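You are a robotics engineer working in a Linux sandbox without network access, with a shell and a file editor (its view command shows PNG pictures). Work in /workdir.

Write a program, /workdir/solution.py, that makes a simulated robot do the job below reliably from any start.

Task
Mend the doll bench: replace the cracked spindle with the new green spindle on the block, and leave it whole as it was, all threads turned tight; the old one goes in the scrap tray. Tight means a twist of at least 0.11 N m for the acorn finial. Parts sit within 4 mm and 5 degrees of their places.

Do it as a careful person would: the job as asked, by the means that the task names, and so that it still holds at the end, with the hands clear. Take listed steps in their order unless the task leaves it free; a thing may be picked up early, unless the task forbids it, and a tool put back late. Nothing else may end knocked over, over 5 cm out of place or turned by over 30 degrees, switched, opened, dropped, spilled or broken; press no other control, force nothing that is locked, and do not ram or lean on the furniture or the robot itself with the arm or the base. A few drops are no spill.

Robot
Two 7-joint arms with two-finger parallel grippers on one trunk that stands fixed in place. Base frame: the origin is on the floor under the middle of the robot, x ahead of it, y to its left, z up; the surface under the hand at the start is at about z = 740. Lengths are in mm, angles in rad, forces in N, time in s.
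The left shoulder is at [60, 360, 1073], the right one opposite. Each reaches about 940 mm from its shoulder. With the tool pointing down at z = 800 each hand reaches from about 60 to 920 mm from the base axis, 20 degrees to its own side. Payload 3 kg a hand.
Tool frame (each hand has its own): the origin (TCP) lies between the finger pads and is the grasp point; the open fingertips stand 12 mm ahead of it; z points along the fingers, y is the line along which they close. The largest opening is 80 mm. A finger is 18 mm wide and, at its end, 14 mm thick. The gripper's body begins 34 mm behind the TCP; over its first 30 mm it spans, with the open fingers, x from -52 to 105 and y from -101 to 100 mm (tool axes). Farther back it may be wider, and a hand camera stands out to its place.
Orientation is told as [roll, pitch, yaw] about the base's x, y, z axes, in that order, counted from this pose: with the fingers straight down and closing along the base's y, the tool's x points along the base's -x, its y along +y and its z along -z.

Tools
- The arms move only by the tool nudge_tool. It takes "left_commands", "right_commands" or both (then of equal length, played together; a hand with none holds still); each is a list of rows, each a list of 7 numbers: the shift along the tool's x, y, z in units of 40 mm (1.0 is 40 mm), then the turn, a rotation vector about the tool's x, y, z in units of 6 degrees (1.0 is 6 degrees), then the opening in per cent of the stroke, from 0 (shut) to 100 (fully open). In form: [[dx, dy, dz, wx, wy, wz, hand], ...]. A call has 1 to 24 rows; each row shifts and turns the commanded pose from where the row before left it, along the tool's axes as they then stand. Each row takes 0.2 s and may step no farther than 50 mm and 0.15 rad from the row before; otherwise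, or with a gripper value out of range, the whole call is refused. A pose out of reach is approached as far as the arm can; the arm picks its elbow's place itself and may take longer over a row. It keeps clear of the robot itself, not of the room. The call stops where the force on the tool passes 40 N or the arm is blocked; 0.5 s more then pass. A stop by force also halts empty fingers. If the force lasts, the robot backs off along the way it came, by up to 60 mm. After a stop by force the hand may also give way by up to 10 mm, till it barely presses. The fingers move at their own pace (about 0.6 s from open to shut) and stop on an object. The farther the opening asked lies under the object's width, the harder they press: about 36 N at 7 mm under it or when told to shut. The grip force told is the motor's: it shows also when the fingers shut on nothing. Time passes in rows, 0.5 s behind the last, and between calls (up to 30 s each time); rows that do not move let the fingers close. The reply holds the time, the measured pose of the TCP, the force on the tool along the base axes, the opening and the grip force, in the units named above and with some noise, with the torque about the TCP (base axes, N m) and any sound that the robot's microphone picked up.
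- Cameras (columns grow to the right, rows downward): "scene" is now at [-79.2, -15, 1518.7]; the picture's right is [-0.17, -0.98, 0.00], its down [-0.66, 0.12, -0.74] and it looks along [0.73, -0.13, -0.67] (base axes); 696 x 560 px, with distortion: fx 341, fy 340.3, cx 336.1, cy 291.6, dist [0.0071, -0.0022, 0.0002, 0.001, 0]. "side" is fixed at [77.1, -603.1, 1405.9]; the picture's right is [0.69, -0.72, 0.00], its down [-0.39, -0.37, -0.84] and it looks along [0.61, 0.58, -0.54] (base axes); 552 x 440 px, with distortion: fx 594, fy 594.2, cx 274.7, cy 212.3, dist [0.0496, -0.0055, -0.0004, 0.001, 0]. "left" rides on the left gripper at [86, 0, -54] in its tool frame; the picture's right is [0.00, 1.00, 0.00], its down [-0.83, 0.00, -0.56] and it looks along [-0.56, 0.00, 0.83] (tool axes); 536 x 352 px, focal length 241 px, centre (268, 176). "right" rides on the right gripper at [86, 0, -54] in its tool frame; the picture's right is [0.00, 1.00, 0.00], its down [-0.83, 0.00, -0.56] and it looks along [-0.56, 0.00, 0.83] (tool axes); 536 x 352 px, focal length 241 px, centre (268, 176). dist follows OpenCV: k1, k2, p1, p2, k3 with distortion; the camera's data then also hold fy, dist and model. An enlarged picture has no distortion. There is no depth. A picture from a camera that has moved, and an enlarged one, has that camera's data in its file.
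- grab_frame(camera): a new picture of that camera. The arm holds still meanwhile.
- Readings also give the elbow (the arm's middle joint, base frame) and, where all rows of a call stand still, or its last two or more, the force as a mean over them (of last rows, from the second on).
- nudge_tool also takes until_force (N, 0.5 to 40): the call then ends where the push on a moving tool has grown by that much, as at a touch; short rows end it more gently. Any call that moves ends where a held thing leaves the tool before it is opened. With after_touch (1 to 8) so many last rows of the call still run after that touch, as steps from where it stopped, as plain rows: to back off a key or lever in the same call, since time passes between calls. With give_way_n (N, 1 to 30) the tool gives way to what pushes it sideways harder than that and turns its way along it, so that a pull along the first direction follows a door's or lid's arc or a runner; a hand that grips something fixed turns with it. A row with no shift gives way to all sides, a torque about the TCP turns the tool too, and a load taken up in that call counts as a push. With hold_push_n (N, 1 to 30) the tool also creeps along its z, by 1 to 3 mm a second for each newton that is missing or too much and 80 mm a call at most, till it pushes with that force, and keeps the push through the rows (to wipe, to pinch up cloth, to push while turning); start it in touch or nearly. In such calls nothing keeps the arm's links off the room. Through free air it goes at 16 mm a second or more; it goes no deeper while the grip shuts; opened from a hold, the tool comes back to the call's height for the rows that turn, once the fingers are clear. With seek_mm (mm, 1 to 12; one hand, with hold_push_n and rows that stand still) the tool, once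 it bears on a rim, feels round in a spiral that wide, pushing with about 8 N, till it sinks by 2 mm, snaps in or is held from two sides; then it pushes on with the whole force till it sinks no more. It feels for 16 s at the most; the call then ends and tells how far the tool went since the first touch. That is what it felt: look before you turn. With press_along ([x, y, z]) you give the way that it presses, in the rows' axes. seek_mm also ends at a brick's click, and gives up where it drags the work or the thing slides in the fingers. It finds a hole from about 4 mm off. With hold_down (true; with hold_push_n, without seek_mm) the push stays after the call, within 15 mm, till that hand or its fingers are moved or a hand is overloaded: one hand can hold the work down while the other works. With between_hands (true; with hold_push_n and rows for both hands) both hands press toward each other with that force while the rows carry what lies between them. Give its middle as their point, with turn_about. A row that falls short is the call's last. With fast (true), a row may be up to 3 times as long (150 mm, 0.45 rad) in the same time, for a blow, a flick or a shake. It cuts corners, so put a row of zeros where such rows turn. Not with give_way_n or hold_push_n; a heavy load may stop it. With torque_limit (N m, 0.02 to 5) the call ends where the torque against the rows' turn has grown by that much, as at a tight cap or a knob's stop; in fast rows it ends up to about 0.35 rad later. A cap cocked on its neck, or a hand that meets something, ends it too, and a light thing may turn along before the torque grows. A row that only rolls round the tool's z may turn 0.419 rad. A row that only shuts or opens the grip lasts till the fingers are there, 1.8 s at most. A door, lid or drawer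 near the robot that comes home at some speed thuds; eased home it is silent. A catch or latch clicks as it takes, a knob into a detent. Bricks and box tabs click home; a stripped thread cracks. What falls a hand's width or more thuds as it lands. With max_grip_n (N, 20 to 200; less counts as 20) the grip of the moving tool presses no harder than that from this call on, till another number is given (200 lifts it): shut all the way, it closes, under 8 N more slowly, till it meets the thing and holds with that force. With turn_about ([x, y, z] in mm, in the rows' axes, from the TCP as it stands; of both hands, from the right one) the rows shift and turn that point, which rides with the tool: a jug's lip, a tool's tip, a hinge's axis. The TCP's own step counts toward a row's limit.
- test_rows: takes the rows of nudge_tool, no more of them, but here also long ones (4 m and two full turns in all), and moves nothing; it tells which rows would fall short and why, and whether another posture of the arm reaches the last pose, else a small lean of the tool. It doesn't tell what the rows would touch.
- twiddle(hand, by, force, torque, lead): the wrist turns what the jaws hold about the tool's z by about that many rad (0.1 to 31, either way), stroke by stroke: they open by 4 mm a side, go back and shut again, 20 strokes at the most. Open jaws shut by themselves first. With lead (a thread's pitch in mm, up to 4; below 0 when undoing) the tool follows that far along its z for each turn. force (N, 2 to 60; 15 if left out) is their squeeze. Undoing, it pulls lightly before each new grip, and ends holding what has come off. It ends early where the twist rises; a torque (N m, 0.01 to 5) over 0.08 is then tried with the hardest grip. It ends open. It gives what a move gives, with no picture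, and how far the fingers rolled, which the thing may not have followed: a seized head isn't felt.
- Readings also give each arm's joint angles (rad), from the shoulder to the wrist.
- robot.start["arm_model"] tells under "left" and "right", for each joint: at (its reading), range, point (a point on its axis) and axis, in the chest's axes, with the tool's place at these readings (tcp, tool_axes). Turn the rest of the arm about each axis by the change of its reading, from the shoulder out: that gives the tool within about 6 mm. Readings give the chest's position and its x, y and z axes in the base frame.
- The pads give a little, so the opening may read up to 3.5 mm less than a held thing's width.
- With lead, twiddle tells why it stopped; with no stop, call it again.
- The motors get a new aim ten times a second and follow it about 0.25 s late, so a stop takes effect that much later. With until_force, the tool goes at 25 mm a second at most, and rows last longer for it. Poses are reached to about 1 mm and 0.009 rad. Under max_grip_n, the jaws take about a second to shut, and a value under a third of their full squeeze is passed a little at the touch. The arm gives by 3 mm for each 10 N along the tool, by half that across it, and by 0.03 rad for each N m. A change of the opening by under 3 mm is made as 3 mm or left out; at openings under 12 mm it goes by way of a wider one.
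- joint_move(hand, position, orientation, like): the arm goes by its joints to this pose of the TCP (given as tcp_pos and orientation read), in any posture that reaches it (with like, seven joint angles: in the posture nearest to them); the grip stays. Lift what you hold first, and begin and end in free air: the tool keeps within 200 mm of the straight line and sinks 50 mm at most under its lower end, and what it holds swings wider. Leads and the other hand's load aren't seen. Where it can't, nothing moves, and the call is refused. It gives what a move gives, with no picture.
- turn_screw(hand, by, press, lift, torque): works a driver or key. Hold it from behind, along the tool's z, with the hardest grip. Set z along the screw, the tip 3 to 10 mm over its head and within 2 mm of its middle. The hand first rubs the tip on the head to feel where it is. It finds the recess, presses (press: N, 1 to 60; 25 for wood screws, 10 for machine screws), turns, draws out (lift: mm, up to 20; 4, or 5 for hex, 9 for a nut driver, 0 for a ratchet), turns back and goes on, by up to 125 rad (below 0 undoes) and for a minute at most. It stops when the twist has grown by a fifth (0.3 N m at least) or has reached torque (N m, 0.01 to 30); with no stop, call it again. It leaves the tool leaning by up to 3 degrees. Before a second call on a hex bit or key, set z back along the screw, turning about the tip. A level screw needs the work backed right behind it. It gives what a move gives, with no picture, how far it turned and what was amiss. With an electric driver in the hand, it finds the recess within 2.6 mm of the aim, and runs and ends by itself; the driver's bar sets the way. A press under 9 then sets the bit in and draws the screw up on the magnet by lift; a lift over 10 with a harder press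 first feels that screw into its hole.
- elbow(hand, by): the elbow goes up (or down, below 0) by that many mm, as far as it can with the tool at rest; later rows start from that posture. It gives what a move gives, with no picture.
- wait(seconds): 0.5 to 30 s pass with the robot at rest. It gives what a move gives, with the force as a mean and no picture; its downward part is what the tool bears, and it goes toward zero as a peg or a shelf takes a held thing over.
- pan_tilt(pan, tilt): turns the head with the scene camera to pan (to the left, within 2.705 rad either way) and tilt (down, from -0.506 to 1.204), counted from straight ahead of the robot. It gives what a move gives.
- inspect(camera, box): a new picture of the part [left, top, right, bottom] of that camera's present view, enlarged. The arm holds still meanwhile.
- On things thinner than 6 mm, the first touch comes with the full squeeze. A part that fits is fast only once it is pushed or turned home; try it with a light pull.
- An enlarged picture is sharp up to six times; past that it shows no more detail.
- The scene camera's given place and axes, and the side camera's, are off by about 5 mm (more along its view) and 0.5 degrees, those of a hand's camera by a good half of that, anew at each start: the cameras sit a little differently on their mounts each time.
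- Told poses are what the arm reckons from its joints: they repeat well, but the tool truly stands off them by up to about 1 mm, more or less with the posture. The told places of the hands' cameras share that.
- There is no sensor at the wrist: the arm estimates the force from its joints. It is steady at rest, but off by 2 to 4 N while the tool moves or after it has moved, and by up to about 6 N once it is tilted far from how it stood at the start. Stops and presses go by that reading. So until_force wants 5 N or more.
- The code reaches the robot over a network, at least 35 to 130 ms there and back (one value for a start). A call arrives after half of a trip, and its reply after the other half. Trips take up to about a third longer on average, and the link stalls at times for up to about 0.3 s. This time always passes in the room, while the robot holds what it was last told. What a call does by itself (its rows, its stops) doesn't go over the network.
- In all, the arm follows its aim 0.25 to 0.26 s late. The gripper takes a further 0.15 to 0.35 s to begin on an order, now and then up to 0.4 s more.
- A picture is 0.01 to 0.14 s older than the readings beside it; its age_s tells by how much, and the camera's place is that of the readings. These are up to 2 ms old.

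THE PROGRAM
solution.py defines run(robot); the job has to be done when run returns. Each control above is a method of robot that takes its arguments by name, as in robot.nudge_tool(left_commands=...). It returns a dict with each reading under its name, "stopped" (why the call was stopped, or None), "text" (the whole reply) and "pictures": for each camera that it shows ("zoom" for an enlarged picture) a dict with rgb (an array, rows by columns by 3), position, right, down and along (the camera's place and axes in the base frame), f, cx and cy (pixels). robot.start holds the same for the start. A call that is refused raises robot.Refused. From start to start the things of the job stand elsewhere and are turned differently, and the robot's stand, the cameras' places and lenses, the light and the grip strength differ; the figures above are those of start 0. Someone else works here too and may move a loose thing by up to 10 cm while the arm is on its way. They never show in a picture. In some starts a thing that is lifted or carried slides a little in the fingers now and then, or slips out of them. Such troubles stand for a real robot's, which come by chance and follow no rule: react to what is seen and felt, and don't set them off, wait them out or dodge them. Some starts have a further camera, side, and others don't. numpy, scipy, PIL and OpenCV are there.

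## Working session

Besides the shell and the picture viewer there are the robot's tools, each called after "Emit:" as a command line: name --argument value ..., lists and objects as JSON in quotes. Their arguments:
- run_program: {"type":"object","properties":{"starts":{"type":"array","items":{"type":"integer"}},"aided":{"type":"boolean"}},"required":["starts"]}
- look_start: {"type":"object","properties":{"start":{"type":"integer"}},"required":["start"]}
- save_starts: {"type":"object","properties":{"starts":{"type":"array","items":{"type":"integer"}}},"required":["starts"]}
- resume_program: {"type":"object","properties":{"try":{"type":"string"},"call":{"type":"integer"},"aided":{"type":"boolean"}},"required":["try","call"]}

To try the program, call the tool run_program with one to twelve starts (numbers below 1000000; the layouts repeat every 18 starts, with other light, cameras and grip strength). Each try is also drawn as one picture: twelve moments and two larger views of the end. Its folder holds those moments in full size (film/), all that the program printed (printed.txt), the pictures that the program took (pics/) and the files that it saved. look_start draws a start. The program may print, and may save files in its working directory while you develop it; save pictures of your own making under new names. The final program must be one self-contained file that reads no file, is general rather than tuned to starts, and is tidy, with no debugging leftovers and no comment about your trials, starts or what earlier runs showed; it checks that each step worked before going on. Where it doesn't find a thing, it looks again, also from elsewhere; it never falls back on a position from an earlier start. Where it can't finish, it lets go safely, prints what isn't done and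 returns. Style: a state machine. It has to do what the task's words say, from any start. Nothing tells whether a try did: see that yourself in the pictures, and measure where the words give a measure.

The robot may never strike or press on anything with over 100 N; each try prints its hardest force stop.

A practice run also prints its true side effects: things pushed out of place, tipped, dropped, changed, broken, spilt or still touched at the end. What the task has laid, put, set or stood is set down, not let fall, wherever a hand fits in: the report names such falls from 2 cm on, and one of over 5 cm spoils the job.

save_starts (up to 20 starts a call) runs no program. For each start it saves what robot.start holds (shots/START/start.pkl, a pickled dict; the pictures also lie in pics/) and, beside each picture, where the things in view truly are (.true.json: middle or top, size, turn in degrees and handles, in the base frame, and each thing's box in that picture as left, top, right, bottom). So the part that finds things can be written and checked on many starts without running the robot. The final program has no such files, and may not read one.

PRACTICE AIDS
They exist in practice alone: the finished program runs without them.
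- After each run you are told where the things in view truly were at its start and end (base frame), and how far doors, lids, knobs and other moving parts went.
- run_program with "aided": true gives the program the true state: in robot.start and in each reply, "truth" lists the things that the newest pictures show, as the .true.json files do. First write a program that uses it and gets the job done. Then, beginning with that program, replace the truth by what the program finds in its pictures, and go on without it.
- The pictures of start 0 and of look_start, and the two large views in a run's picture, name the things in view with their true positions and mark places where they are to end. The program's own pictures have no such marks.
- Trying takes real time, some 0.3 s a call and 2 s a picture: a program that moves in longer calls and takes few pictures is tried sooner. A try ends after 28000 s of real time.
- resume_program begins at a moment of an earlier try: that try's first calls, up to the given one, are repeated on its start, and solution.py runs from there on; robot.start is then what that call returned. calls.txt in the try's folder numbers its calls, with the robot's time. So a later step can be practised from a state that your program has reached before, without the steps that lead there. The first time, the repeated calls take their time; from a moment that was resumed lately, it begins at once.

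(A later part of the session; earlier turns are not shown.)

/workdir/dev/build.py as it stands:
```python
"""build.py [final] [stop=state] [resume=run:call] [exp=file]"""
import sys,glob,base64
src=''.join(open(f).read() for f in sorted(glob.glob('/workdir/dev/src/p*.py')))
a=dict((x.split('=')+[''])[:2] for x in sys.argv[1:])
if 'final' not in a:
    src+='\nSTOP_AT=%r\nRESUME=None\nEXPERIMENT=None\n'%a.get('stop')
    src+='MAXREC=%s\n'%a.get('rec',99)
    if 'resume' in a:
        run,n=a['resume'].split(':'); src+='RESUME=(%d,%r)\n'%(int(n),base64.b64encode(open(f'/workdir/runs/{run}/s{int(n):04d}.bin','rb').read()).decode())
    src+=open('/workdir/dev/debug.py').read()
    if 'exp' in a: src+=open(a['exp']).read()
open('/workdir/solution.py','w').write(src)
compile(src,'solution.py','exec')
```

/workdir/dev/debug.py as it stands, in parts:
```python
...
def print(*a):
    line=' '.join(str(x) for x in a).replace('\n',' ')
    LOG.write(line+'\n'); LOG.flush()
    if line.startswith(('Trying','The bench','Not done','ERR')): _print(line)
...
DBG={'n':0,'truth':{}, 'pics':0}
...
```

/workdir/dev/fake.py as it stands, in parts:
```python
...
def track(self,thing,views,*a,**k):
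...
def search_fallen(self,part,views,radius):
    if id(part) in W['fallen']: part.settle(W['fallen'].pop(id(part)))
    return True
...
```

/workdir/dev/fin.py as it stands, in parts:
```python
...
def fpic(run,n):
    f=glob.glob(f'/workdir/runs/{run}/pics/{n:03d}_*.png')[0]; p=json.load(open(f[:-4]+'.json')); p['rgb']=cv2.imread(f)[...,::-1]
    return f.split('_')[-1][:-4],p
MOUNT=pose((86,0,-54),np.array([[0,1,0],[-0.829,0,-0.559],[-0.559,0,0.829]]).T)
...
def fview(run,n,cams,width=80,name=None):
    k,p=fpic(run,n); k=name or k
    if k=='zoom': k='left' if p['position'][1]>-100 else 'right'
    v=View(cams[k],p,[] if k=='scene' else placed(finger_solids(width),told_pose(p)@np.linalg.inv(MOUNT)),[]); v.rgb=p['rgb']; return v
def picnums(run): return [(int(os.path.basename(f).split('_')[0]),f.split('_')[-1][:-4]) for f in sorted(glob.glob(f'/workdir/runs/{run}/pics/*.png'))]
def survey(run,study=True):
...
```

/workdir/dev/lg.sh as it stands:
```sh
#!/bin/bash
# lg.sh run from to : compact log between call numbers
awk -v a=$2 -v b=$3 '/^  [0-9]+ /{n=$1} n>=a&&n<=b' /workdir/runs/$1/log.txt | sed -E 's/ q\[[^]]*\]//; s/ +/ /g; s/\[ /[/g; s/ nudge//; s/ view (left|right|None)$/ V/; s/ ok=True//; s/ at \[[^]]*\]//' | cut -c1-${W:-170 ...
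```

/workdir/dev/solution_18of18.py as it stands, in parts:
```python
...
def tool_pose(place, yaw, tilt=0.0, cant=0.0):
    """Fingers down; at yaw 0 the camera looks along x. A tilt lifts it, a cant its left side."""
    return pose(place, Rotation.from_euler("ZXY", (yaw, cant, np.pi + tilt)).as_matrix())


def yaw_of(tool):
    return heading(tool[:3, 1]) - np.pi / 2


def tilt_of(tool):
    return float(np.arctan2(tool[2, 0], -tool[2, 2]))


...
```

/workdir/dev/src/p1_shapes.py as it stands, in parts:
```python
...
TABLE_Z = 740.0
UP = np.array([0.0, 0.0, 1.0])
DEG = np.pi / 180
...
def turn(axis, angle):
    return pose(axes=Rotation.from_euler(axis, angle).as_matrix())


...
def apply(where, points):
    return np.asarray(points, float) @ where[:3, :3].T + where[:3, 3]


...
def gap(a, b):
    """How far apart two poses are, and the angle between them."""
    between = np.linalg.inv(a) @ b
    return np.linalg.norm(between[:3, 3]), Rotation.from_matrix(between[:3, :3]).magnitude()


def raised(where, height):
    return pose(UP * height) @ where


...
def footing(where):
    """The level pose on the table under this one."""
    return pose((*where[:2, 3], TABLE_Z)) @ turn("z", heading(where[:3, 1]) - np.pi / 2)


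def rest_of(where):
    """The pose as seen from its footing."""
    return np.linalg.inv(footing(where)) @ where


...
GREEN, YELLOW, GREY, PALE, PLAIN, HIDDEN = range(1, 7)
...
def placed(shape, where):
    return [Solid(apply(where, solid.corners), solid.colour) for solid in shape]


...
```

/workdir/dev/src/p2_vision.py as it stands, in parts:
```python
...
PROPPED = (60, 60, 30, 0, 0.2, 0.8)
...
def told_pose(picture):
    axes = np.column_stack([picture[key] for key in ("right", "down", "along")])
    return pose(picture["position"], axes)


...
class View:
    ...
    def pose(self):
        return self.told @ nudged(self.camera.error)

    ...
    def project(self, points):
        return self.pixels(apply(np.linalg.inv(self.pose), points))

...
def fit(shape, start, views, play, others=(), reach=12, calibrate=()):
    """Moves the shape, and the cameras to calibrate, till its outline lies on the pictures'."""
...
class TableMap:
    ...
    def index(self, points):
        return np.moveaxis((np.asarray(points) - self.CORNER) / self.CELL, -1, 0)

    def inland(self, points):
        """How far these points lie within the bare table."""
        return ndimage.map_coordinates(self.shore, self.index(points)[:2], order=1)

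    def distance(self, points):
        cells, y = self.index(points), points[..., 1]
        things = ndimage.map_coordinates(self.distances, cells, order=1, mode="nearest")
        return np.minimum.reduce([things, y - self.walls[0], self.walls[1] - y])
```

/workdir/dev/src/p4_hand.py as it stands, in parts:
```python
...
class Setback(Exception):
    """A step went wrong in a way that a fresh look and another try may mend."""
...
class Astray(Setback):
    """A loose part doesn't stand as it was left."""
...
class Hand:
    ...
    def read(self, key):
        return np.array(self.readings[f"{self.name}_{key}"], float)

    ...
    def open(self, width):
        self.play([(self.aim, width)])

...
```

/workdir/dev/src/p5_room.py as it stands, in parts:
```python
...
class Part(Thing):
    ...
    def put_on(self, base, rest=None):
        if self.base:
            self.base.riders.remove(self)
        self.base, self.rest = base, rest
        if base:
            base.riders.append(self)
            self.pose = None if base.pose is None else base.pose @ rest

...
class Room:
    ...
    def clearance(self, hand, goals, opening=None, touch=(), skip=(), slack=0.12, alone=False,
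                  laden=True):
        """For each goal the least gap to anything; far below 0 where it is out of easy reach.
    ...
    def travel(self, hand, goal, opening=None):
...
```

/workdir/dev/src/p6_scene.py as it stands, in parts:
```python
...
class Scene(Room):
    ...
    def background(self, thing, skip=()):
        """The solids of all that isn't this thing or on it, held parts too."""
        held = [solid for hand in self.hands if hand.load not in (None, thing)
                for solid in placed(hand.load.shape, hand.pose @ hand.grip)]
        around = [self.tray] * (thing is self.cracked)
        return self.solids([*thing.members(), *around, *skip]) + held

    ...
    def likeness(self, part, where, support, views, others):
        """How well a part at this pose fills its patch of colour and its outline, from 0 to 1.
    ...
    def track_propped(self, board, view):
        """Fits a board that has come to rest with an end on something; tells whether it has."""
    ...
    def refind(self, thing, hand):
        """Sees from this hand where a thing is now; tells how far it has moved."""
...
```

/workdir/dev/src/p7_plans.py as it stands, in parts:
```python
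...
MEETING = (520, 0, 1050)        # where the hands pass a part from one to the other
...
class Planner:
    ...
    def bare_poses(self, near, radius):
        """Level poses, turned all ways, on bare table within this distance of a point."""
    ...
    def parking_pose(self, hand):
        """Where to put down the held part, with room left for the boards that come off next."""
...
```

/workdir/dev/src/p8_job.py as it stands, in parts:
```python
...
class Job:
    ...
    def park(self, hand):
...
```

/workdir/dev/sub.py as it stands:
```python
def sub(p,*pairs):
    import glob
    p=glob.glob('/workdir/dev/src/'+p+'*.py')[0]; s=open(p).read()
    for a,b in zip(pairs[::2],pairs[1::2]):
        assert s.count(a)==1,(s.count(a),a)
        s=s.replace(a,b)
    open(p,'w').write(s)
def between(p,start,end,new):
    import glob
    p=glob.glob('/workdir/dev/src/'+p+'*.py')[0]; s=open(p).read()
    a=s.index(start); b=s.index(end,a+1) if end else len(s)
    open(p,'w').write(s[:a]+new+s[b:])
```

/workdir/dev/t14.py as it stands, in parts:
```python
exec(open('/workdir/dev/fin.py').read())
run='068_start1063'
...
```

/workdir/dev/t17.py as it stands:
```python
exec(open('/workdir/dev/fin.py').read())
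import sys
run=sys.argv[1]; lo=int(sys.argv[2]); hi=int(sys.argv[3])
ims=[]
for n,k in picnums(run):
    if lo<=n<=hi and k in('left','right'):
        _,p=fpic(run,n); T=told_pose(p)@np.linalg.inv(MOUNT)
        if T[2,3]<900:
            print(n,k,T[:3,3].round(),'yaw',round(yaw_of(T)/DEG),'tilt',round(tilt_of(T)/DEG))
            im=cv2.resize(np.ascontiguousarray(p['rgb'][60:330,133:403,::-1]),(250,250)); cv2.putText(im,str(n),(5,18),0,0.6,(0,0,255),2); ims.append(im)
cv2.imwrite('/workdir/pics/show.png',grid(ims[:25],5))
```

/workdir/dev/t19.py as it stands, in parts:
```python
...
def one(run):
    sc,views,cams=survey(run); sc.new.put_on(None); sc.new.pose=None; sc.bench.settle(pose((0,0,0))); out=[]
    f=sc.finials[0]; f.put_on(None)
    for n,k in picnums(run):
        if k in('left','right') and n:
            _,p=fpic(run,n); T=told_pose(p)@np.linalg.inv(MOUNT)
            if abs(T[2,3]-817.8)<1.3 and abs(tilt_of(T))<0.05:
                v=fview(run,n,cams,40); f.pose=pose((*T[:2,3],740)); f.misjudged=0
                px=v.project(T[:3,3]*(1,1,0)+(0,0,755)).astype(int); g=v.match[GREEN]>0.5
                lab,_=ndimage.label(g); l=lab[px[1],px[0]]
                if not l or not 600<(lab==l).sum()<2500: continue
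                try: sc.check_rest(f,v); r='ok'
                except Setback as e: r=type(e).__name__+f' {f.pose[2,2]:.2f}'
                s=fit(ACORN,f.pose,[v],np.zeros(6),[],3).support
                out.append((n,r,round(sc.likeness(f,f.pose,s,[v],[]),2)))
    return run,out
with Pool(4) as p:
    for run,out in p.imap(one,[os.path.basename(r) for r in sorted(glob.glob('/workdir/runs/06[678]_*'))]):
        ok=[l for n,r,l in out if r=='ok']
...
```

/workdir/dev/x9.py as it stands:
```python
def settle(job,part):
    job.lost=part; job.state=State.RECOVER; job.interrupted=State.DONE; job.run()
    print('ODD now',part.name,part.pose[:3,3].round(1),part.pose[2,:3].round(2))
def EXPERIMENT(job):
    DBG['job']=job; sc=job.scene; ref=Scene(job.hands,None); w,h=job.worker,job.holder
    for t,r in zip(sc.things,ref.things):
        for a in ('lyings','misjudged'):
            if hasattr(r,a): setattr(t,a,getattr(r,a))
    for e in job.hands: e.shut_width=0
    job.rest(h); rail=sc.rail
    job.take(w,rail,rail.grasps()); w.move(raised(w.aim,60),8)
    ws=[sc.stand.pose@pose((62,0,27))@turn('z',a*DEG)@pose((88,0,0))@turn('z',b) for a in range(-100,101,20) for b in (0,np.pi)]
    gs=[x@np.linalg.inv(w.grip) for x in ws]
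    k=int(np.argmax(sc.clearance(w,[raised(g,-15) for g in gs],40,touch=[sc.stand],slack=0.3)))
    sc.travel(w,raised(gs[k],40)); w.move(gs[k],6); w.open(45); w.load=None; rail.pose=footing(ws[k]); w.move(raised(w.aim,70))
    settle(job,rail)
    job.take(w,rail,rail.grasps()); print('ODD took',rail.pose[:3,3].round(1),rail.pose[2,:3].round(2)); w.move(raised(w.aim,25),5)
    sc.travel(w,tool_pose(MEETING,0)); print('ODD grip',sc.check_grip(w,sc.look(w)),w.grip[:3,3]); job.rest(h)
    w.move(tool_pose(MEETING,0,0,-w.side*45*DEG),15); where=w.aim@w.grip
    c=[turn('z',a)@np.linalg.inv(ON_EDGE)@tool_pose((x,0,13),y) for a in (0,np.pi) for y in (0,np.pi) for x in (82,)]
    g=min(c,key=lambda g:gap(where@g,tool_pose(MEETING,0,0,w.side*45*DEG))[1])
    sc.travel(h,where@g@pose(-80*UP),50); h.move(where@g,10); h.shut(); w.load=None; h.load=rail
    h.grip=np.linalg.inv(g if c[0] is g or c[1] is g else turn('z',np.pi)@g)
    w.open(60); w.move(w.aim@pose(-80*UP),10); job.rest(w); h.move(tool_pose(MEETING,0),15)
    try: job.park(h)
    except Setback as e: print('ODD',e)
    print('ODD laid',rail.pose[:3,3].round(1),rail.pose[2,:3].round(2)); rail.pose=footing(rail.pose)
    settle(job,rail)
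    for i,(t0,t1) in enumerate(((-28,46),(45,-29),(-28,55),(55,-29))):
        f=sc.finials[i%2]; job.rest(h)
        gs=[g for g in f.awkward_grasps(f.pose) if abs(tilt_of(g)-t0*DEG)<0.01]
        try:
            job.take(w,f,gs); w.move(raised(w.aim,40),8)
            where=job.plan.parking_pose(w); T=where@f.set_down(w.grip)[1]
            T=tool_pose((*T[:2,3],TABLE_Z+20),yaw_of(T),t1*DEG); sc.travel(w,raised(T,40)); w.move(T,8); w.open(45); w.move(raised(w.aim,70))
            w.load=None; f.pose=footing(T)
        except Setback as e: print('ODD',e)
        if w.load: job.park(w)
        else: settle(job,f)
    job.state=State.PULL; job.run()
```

```bash
cd /workdir && W=120 dev/lg.sh 069_start2068 158 168
```

```text
 158 l t336 n5 [647.0,54.6,992.0] e[0.1,0.1,0.0] y-89.3 t-33.2 F[0.1,-0.5,-0.4] Tz-0.3 w23.8 g0.1 
 159 l t337 n5 [585.7,148.7,1039.6] e[0.5,0.3,0.6] y-89.3 t-2.6 F[1.1,-0.5,-1.0] Tz-0.24 w23.8 g0.1 
 160 l t339 n5 [523.4,241.7,1086.9] e[-0.1,-0.6,0.9] y-61.2 t0.2 F[0.6,-1.3,-0.8] Tz-0.3 w23.8 g0.2 
 161 l t341 n5 [461.5,335.4,1134.6] e[-0.2,-0.7,1.6] y-30.5 t0.1 F[1.4,-0.2,-0.9] Tz-0.26 w23.8 g0.1 
 162 l t342 n2 [461.6,336.3,1133.1] e[-0.1,0.2,0.1] y-30.6 t0.1 F[1.6,-0.5,-0.3] Tz-0.27 w23.8 g0.0 
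 163 l t343 n5 [399.6,430.3,1180.4] e[-0.4,0.3,0.4] y-0.1 t-0.3 F[1.1,-0.3,-0.5] Tz-0.22 w23.8 g0.1 
 164 r t344 n2 [801.4,-399.4,815.5] e[0.4,0.3,-0.5] y-0.0 t-0.1 F[0.5,-2.1,1.0] Tz0.03 w38.2 g0.0 
 165 V
 track rail s1.00 n316 moved [0.28 0.09 0. ] 0.00
 166 r t347 n7 [800.4,-399.9,753.8] e[-0.3,-0.1,-0.2] y-0.0 t-0.1 F[-0.1,-1.2,1.1] Tz0.03 w38.2 g0.1 
 167 r t348 n2 [800.4,-399.9,753.8] e[-0.3,-0.1,-0.2] y0.5 t-0.1 F[-0.3,-1.1,1.1] Tz0.03 w21.2 g29.8 
 168 r t351 n9 [800.1,-399.7,814.0] e[-0.6,0.1,0.0] y0.5 t-0.1 F[-0.6,-1.3,-0.5] Tz-0.02 w21.2 g30.0 
```

```bash
cd /workdir && W=110 dev/lg.sh 069_start2068 169 173; python3 - <<'E'
s=open('dev/x9.py').read()
s=s.replace("    gs=[x@np","    ws=[x for x in ws if sc.map.inland(apply(x,[(103,0,0),(-103,0,0)])).min()>30]\n    gs=[x@np")
s=s.replace("    job.lost=part; job.state","    DBG['recover']=0; job.lost=part; job.state")
open('dev/x9.py','w').write(s)
E
python3 dev/build.py resume=064_start2068:151 exp=dev/x9.py rec=6
```

```text
 169 r t354 n10 [480.2,-469.6,822.4] e[0.2,-0.8,1.6] y65.8 t0.2 F[0.2,-1.9,-0.4] Tz0.02 w21.2 g29.9 
 170 r t354 n2 [480.0,-468.4,820.3] e[-0.0,0.4,-0.5] y65.7 t0.2 F[-0.3,-1.9,0.5] Tz0.01 w21.2 g30.1 
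 171 r t357 n8 [480.5,-468.2,780.0] e[0.5,0.6,-0.8] y65.7 t0.2 F[-1.1,-0.8,1.4] Tz-0.02 w21.2 g29.9 
 172 r t358 n1 [480.4,-468.2,780.3] e[0.4,0.6,-0.5] y65.8 t0.2 F[-1.2,-1.3,1.6] Tz-0.02 w45.2 g0.1 
 173 r t359 n5 [479.6,-468.7,850.6] e[-0.4,0.1,-0.2] y65.7 t0.1 F[-0.6,-1.6,-0.6] Tz-0.11 w45.2 g0.1 ['heard: 
== recover after call 173 t=359.4 cpu=1
```

Emit:
resume_program --try "064_start2068" --call 151

```text
start 2068: the program ran to its end; ended at 541 s after 139 calls; force stops 0; side effects: doll finial0 is still touched; doll spindle2 is still touched; picture: runs/070_start2068/film.png
truly, at the start (base frame, mm): doll bench seat middle [799.0, -245.0, 841.0], turned -106.0 degrees; green spindle middle [845.0, -205.0, 857.0], turned -106.0 degrees; green spindle middle [835.0, -237.0, 857.0], turned -106.0 degrees; green spindle middle [524.0, -326.0, 806.0], turned -94.0 degrees; green spindle middle [817.0, -303.0, 857.0], turned -106.0 degrees; spindle rail middle [831.0, -254.0, 907.0], turned -106.0 degrees; yellow crest board middle [831.0, -254.0, 933.0], turned -106.0 degrees; acorn finial middle [854.0, -169.0, 946.0], turned -106.0 degrees; acorn finial middle [807.0, -338.0, 946.0], turned -106.0 degrees; cracked spindle middle [826.0, -270.0, 857.0], turned -106.0 degrees; doll scrap top [591.0, 26.0, 744.0], turned 151.0 degrees; block middle [522.0, -354.0, 752.0], turned -94.0 degrees; scrap tray middle [591.0, 26.0, 756.0], turned 151.0 degrees
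truly, at the end (base frame, mm): doll bench seat middle [678.0, -143.0, 841.0], turned 178.0 degrees; green spindle middle [728.0, -177.0, 857.0], turned 178.0 degrees; green spindle middle [694.0, -176.0, 857.0], turned 178.0 degrees; green spindle middle [524.0, -326.0, 806.0], turned -94.0 degrees; green spindle middle [626.0, -173.0, 857.0], turned 178.0 degrees; spindle rail middle [779.0, -399.0, 746.0], turned -1.0 degrees; yellow crest board middle [678.0, -480.0, 760.0], turned 180.0 degrees; acorn finial middle [746.0, -340.0, 833.0], turned 11.0 degrees; acorn finial middle [619.0, -319.0, 756.0], turned 94.0 degrees; cracked spindle middle [660.0, -174.0, 857.0], turned 178.0 degrees; doll scrap top [591.0, 26.0, 744.0], turned 151.0 degrees; block middle [522.0, -354.0, 752.0], turned -94.0 degrees; leaflet middle [1016.0, -99.0, 873.0], turned -90.0 degrees; scrap tray middle [591.0, 26.0, 756.0], turned 151.0 degrees
truly, parts that move: kit box inner wall turns from 90 (shut) to 0 (open) degrees: -0 at the start, -0 to -0 on the way, -0 at the end; kit box left front ear turns from 90 (shut) to 0 (open) degrees: -0 at the start, -0 to -0 on the way, -0 at the end
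The bench is mended.
The bench is mended.
ERR T ark(w) | File "solution.py", line 1999, in park | scene.travel(hand, raised(where @ part.set_down(hand.grip)[1], 30)) | File "solution.py", line 1026, in travel | hand.go(path[first:first + count], opening) | File "solution.py", line 742, in go | raise Setback(f"the {self.name} hand was stopped: {stop}") | <run_path>.Setback: the right hand was stopped: stopped in row 2 (right hand): the arm was blocked; the commanded pose is now the measured one
```

```bash
cd /workdir && grep -v "^  " runs/070_start2068/log.txt | grep -v "track \(bench\|tray\|block\|new\|crest\|finial\)" | cut -c1-130 | head -40;  W=110 dev/lg.sh 070_start2068 284 290
```

```text
== recover after call 171 t=358.4 cpu=1
== retrieve after call 189 t=379.4 cpu=2
The bench is mended.
ODD now rail [ 511.4 -475.1  740. ] [0. 0. 1.]
ODD took [ 510.6 -474.2  740. ] [0. 0. 1.]
ODD grip True [-2.   -0.61 -0.9 ]
ODD laid [474.3 196.7 751. ] [0. 1. 0.]
== recover after call 218 t=434.4 cpu=4
== retrieve after call 236 t=453.6 cpu=5
== retrieve after call 267 t=508.2 cpu=7
The bench is mended.
ODD now rail [ 779.5 -399.6  740. ] [0. 0. 1.]
ODD the right hand was stopped: stopped in row 5 (right hand): the arm was blocked (forearm on something outside); the commanded p
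ERR T ark(w) | File "solution.py", line 1999, in park | scene.travel(hand, raised(where @ part.set_down(hand.grip)[1], 30)) | File
 284 r t532 n5 [750.4,-330.3,829.3] e[-0.1,-0.9,-0.7] y-263.6 t-28.3 F[0.6,-0.1,-0.1] Tz0.05 w22.8 g30.1 
 285 r t534 n5 [748.8,-331.9,829.2] e[0.3,-0.4,-0.8] y-231.9 t-28.4 F[-0.4,0.0,0.9] Tz-0.18 w22.8 g30.3 
 286 r t535 n5 [746.8,-334.0,829.9] e[0.4,-0.3,-0.1] y-200.5 t-27.9 F[-1.3,-2.3,1.7] Tz-0.34 w22.8 g29.9 
 287 r t537 n5 [744.4,-336.3,829.9] e[0.1,-0.5,-0.1] y-179.8 t-16.8 F[-0.5,-1.5,1.5] Tz-0.1 w22.8 g30.5 
 288 r t538 n5 [742.4,-337.3,829.5] e[0.2,0.6,-0.5] y-180.3 t14.6 F[0.8,-0.7,0.7] Tz0.22 w22.8 g29.7 
 289 r t540 n5 [743.1,-340.5,834.0] e[3.0,-0.5,4.0] y-180.1 t41.1 F[1.3,-0.4,-0.4] Tz0.15 w22.8 g29.4 stopped 
ODD the right hand was stopped: stopped in row 5 (right hand): the arm was blocked (forearm on something outsi
 290 r t541 n10 [742.5,-339.9,834.0] e[2.4,0.1,44.6] y-180.1 t41.1 F[0.3,-1.8,-0.7] Tz0.13 w22.8 g30.0 stopped
ERR T ark(w) | File "solution.py", line 1999, in park | scene.travel(hand, raised(where @ part.set_down(hand.g
```

```bash
cd /workdir && python3 - <<'E'
s=open('dev/x9.py').read()
s=s.replace("pose((62,0,27))@turn('z',a*DEG)@pose((88,0,0))@turn('z',b)","pose((56,0,28.5))@turn('z',a*DEG)@turn('y',0.14)@pose((95,0,0))@turn('z',b)").replace("[raised(g,-15) for g in gs]","gs")
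a=s.index("    sc.travel(w,tool_pose(MEETING,0))"); b=s.index("    for i,(t0,t1)")
s=s[:a]+"    job.park(w)\n"+s[b:]
a=s.index("            where=job.plan.parking_pose(w)"); b=s.index("; sc.travel(w,raised(T,40))")
s=s[:a]+"""            Ts=[p@tool_pose(UP*20,0,t1*DEG) for p in job.plan.bare_poses(np.array([680,-480,0]),160)[::7] if sc.map.inland(p[None,:3,3])[0]>110]
            T=Ts[int(np.argmax(np.minimum(sc.clearance(w,Ts,45,slack=0.3,laden=False),14)+0.1*np.minimum(sc.distance(np.array(Ts)[:,:3,3]),60)))]"""+s[b:]
open('dev/x9.py','w').write(s)
E
python3 dev/build.py resume=064_start2068:151 exp=dev/x9.py rec=6
```

```text
(no output)
```

Emit:
resume_program --try "064_start2068" --call 151

```text
start 2068: the program ran to its end; ended at 1401 s after 667 calls; force stops 0; side effects: none; picture: runs/071_start2068/film.png
truly, at the start (base frame, mm): doll bench seat middle [799.0, -245.0, 841.0], turned -106.0 degrees; green spindle middle [845.0, -205.0, 857.0], turned -106.0 degrees; green spindle middle [835.0, -237.0, 857.0], turned -106.0 degrees; green spindle middle [524.0, -326.0, 806.0], turned -94.0 degrees; green spindle middle [817.0, -303.0, 857.0], turned -106.0 degrees; spindle rail middle [831.0, -254.0, 907.0], turned -106.0 degrees; yellow crest board middle [831.0, -254.0, 933.0], turned -106.0 degrees; acorn finial middle [854.0, -169.0, 946.0], turned -106.0 degrees; acorn finial middle [807.0, -338.0, 946.0], turned -106.0 degrees; cracked spindle middle [826.0, -270.0, 857.0], turned -106.0 degrees; doll scrap top [591.0, 26.0, 744.0], turned 151.0 degrees; block middle [522.0, -354.0, 752.0], turned -94.0 degrees; scrap tray middle [591.0, 26.0, 756.0], turned 151.0 degrees
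truly, at the end (base frame, mm): doll bench seat middle [799.0, -247.0, 841.0], turned -106.0 degrees; green spindle middle [844.0, -206.0, 857.0], turned -106.0 degrees; green spindle middle [835.0, -239.0, 857.0], turned -106.0 degrees; green spindle middle [825.0, -272.0, 857.0], turned -25.0 degrees; green spindle middle [816.0, -304.0, 857.0], turned -106.0 degrees; spindle rail middle [830.0, -255.0, 907.0], turned 74.0 degrees; yellow crest board middle [830.0, -255.0, 933.0], turned -106.0 degrees; acorn finial middle [854.0, -171.0, 946.0], turned -93.0 degrees; acorn finial middle [806.0, -340.0, 946.0], turned 155.0 degrees; cracked spindle middle [592.0, 24.0, 750.0], turned -123.0 degrees; doll scrap top [598.0, 23.0, 744.0], turned 152.0 degrees
The bench is mended.
The bench is mended.
Trying to fetch a part that has gone astray: the finial rests otherwise than it seemed.
The bench is mended.
The bench is mended.
Trying to fetch a part that has gone astray: the finial rests otherwise than it seemed.
Trying to fetch a part that has gone astray: the finial rests otherwise than it seemed.
The bench is mended.
The bench is mended.
```

```bash
cd /workdir && grep -v "^  " runs/071_start2068/log.txt | grep -v "track \(bench\|tray\|block\|new\|crest\|finial\)" | cut -c1-100 | sed 's/ cpu.*//' | head -40 | tr '\n' ';'; python3 dev/t17.py 071_start2068 0 460 | tr '\n' ';'
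```

```text
== recover after call 172 t=357.7;== retrieve after call 190 t=376.6;The bench is mended.;ODD now rail [ 605.1 -410.2  740. ] [-0. -0.  1.];ODD took [ 607.8 -406.6  740. ] [-0. -0.  1.];== recover after call 232 t=436.8;== retrieve after call 245 t=452.0;== retrieve after call 264 t=485.9;The bench is mended.;ODD now finial [ 521.3 -500.1  740. ] [0. 0. 1.];== recover after call 283 t=519.9;== retrieve after call 297 t=537.4;Trying to fetch a part that has gone astray: the finial rests otherwise than it seemed.;== recover after call 300 t=546.9;== retrieve after call 308 t=556.6;== retrieve after call 341 t=603.2;The bench is mended.;ODD now finial [ 615.6 -361.1  740. ] [0. 0. 1.];== recover after call 354 t=627.8;== retrieve after call 367 t=642.9;== retrieve after call 390 t=680.0;The bench is mended.;ODD now finial [ 521.2 -500.8  740. ] [0. 0. 1.];== recover after call 410 t=715.7;== retrieve after call 424 t=733.6;Trying to fetch a part that has gone astray: the finial rests otherwise than it seemed.;== recover after call 431 t=748.5;== retrieve after call 440 t=759.5;Trying to fetch a part that has gone astray: the finial rests otherwise than it seemed.;== recover after call 477 t=809.2;== retrieve after call 486 t=822.5;== retrieve after call 501 t=848.3;== retrieve after call 525 t=888.0;The bench is mended.;ODD now finial [ 617.4 -360.3  740. ] [0. 0. 1.];== pull after call 525 t=888.0;== scrap after call 551 t=930.4;== scrap after call 578 t=966.1;== build after call 578 t=966.1;== check_fit after call 604 t=1003.4;186 right [ 800. -400.  815.] yaw 0 tilt 0;201 right [ 800. -400.  815.] yaw 0 tilt 0;229 right [ 605. -411.  815.] yaw -12 tilt 0;236 right [ 798. -400.  784.] yaw 0 tilt 0;241 right [ 801. -400.  800.] yaw 0 tilt -9;254 right [ 759. -320.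  820.] yaw -45 tilt -28;288 right [ 541. -552.  817.] yaw 32 tilt 55;290 right [ 542. -552.  817.] yaw 14 tilt 55;299 right [ 520. -500.  784.] yaw -210 tilt -29;305 right [ 520. -500.  816.] yaw -210 tilt -29;309 right [ 618. -321.  821.] yaw 0 tilt 45;343 right [ 611. -341.  817.] yaw -48 tilt 55;354 right [ 612. -340.  818.] yaw -53 tilt 55;357 right [ 613. -338.  818.] yaw -56 tilt 55;380 right [ 621. -361.  785.] yaw -180 tilt -29;385 right [ 621. -361.  815.] yaw -180 tilt -29;387 right [ 522. -503.  820.] yaw -195 tilt -28;418 right [ 538. -551.  819.] yaw 31 tilt 55;422 right [ 538. -549.  818.] yaw 14 tilt 55;431 right [ 520. -500.  784.] yaw -210 tilt -29;436 right [ 520. -500.  816.] yaw -210 tilt -29;439 right [ 615. -363.  820.] yaw 0 tilt 55;
```

View /workdir/pics/show.png

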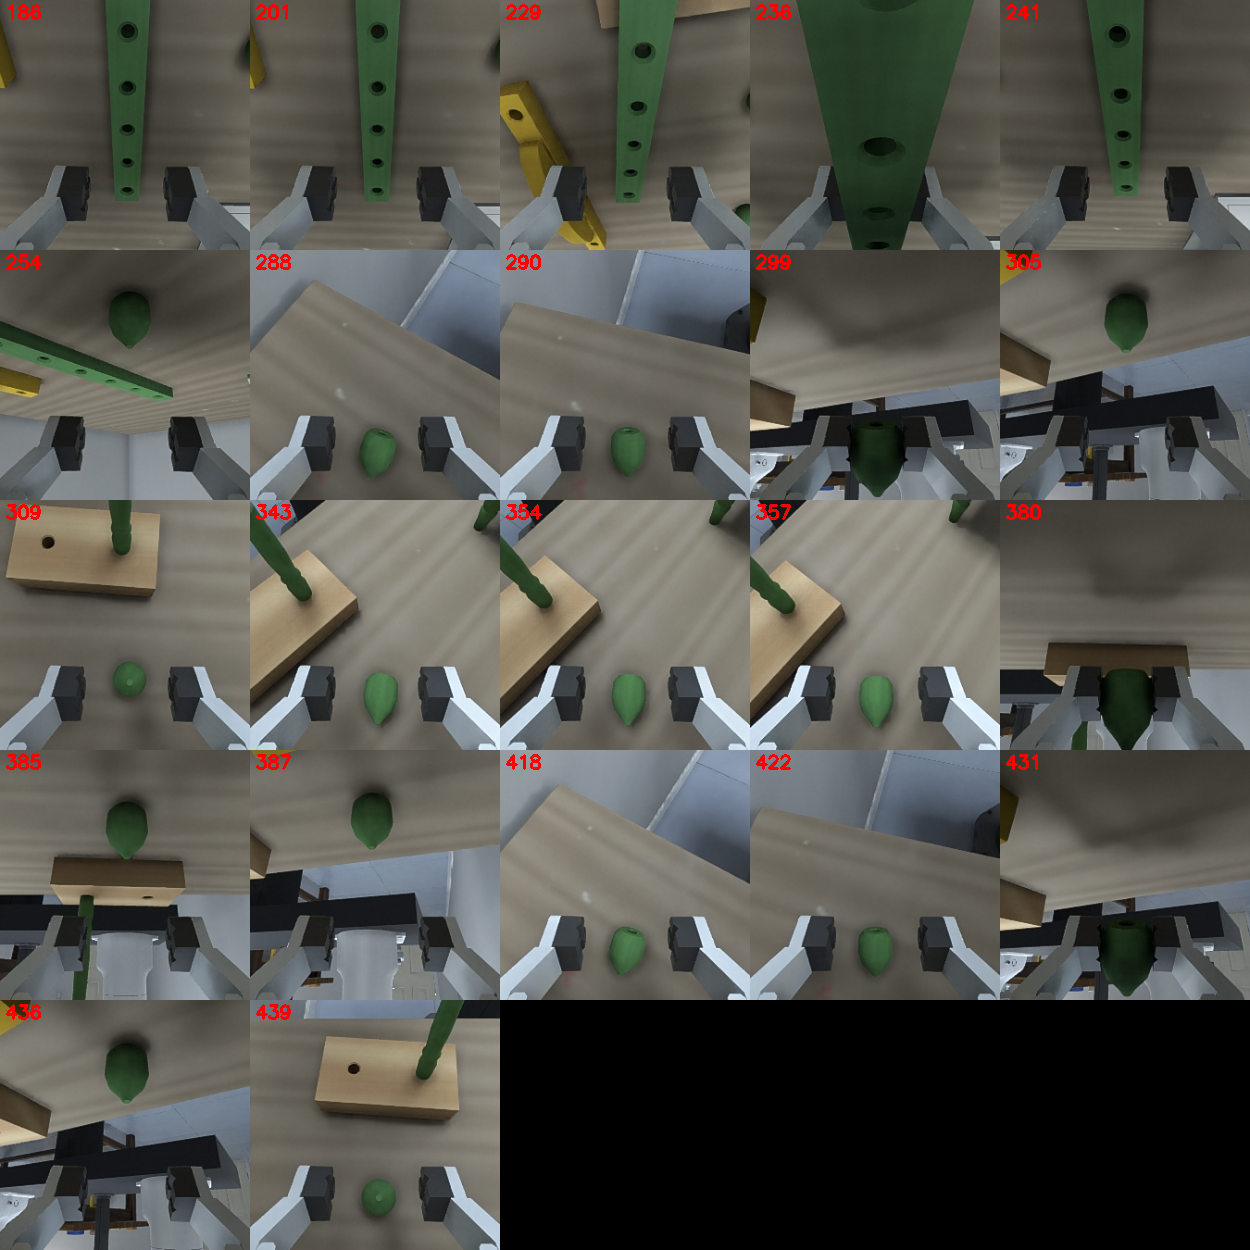

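```bash
cd /workdir && grep "track rail" runs/071_start2068/log.txt | head -5; python3 - <<'E'
exec(open('dev/sub.py').read())
between('p6','''    def track_propped(self''','''    def refind(self''','''    def track_propped(self, board, view, least):
        """Fits a board that has come to rest with an end on something; tells whether it has."""
        foot, rest = footing(board.pose), rest_of(board.pose)
        result = fit(placed(board.shape, rest), foot, [view], PROPPED, self.background(board), 30)
        lowest = apply(result.pose @ rest, board.skin)[:, 2].min()
        found = result.support > least and gap(foot, result.pose)[0] < 35 and lowest > TABLE_Z - 4
        if found:
            board.settle(result.pose @ rest)
        return found

    def check_rest(self, part, view):
        """Follows a loose part in a near view, which tells best how it stands or lies.

        Each change of mind about that takes a clearer case than the one before.
        """
        there, others = self.track(part, [view]), self.background(part)
        support = fit(part.shape, part.pose, [view], np.zeros(6), others, 3).support
        if not part.round and support < 0.75:
            there |= self.track_propped(part, view, max(support + 0.15, 0.6))
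        if there and part not in self.finials:
            return
        before = part.pose
        least = max(self.likeness(part, before, support, [view], others), 0.7)
        least += 0.02 + 0.03 * part.misjudged
        if least < 0.97 and self.search_fallen(part, [view], 40, least):
            if not there or part.pose[:3, 2] @ before[:3, 2] < 0.95:
                part.misjudged += 1
                raise Setback(f"the {part.name} rests otherwise than it seemed")
            part.settle(before)
        if not there:
            raise Astray(part)

''')
E
cat > dev/t20.py <<'E'
exec(open('/workdir/dev/fin.py').read())
from multiprocessing import Pool
def one(run):
    sc,views,cams=survey(run if run<'069' else '064_start2068'); sc.new.put_on(None); sc.new.pose=None; sc.bench.settle(pose((0,0,0))); out=[]
    for b in (sc.rail,sc.crest): b.put_on(None); b.pose=None
    for n,k in picnums(run):
        if k in('left','right') and n:
            _,p=fpic(run,n); T=told_pose(p)@np.linalg.inv(MOUNT)
            for f,c in ((sc.rail,GREEN),(sc.crest,YELLOW)):
              if abs(T[2,3]-801.6-f.grip_z)<1.3 and abs(tilt_of(T))<0.05:
                v=fview(run,n,cams,38); f.pose=pose((*T[:2,3],740))@turn('z',yaw_of(T)); f.misjudged=0
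                px=v.project(T[:3,3]*(1,1,0)+(0,0,755)).astype(int); lab,_=ndimage.label(v.match[c]>0.5); l=lab[px[1]-9:px[1]+9,px[0]].max()
                if l and (lab==l).sum()>4000:
                    try: sc.check_rest(f,v); r='ok' if abs(f.pose[2,3]-740)<.01 else f'propped {f.pose[:3,3]} {f.pose[2,0]:.2f}'
                    except Setback as e: r=type(e).__name__+f' {f.pose[2,2]:.2f}'
                    out.append((n,r,round(fit(f.shape,f.pose,[v],np.zeros(6),[],3).support,2)))
                f.pose=None
    return run,out
with Pool(2) as p:
    for run,out in p.imap(one,[os.path.basename(r) for r in sorted(glob.glob('/workdir/runs/06[678]_*'))]+['071_start2068']):
        ok=[l for n,r,l in out if r=='ok']
        print(run[-4:],len(ok),min(ok,default=0),[o for o in out if o[1]!='ok'][:2] or '',end=' | ')
E
OMP_NUM_THREADS=1 python3 dev/t20.py
```

```text
    track rail ok=True s1.00 n319 at [ 801.45 -399.86  740.  ] moved [-0.49  0.19  0.  ] 0.02
    track rail ok=True s0.53 n227 at [ 607.83 -406.63  740.  ] moved [1.88 4.11 0.  ] -1.76
    track rail ok=True s0.99 n272 at [ 803.39 -402.66  740.  ] moved [ 3.39 -2.66  0.  ] 1.78
    track rail ok=True s0.99 n264 at [ 802.33 -403.69  740.  ] moved [-1.09 -1.    0.  ] 0.10
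    track rail ok=True s0.95 n266 at [ 803.67 -404.17  740.  ] moved [ 1.32 -0.52  0.  ] -0.19
1040 4 0.97  | 1041 4 0.98  | 1042 4 1.0  | 1043 3 1.0  | 1044 4 0.99  | 1045 4 1.0  | 1046 3 1.0  | 1047 4 0.99  | 1048 3 0.99  | 1049 4 0.99  | 1050 4 0.99  | 1051 4 1.0  | 1052 4 0.95  | 1053 3 0.96  | 1054 2 0.99  | 1055 4 1.0  | 1056 2 0.99  | 1057 4 1.0  | 1058 3 0.99  | 1059 4 0.99  | 1060 0 0  | 1061 4 0.97  | 1062 2 1.0  | 1063 0 0  | 1064 4 0.98  | 1065 2 0.95  | 1066 4 1.0  | 1067 3 1.0  | 1068 3 0.99  | 1069 4 0.99  | 2068 4 1.0 [(229, 'propped [ 604.39 -405.43  757.66] -0.15', 1.0)] | 
```

```bash
cd /workdir && awk 'length>100' dev/src/*.py; python3 dev/build.py final && python3 -m pyflakes solution.py 2>&1 | head; cp -r dev/src dev/src_bak_0120
```

```text
python3.13: No module named pyflakes
```

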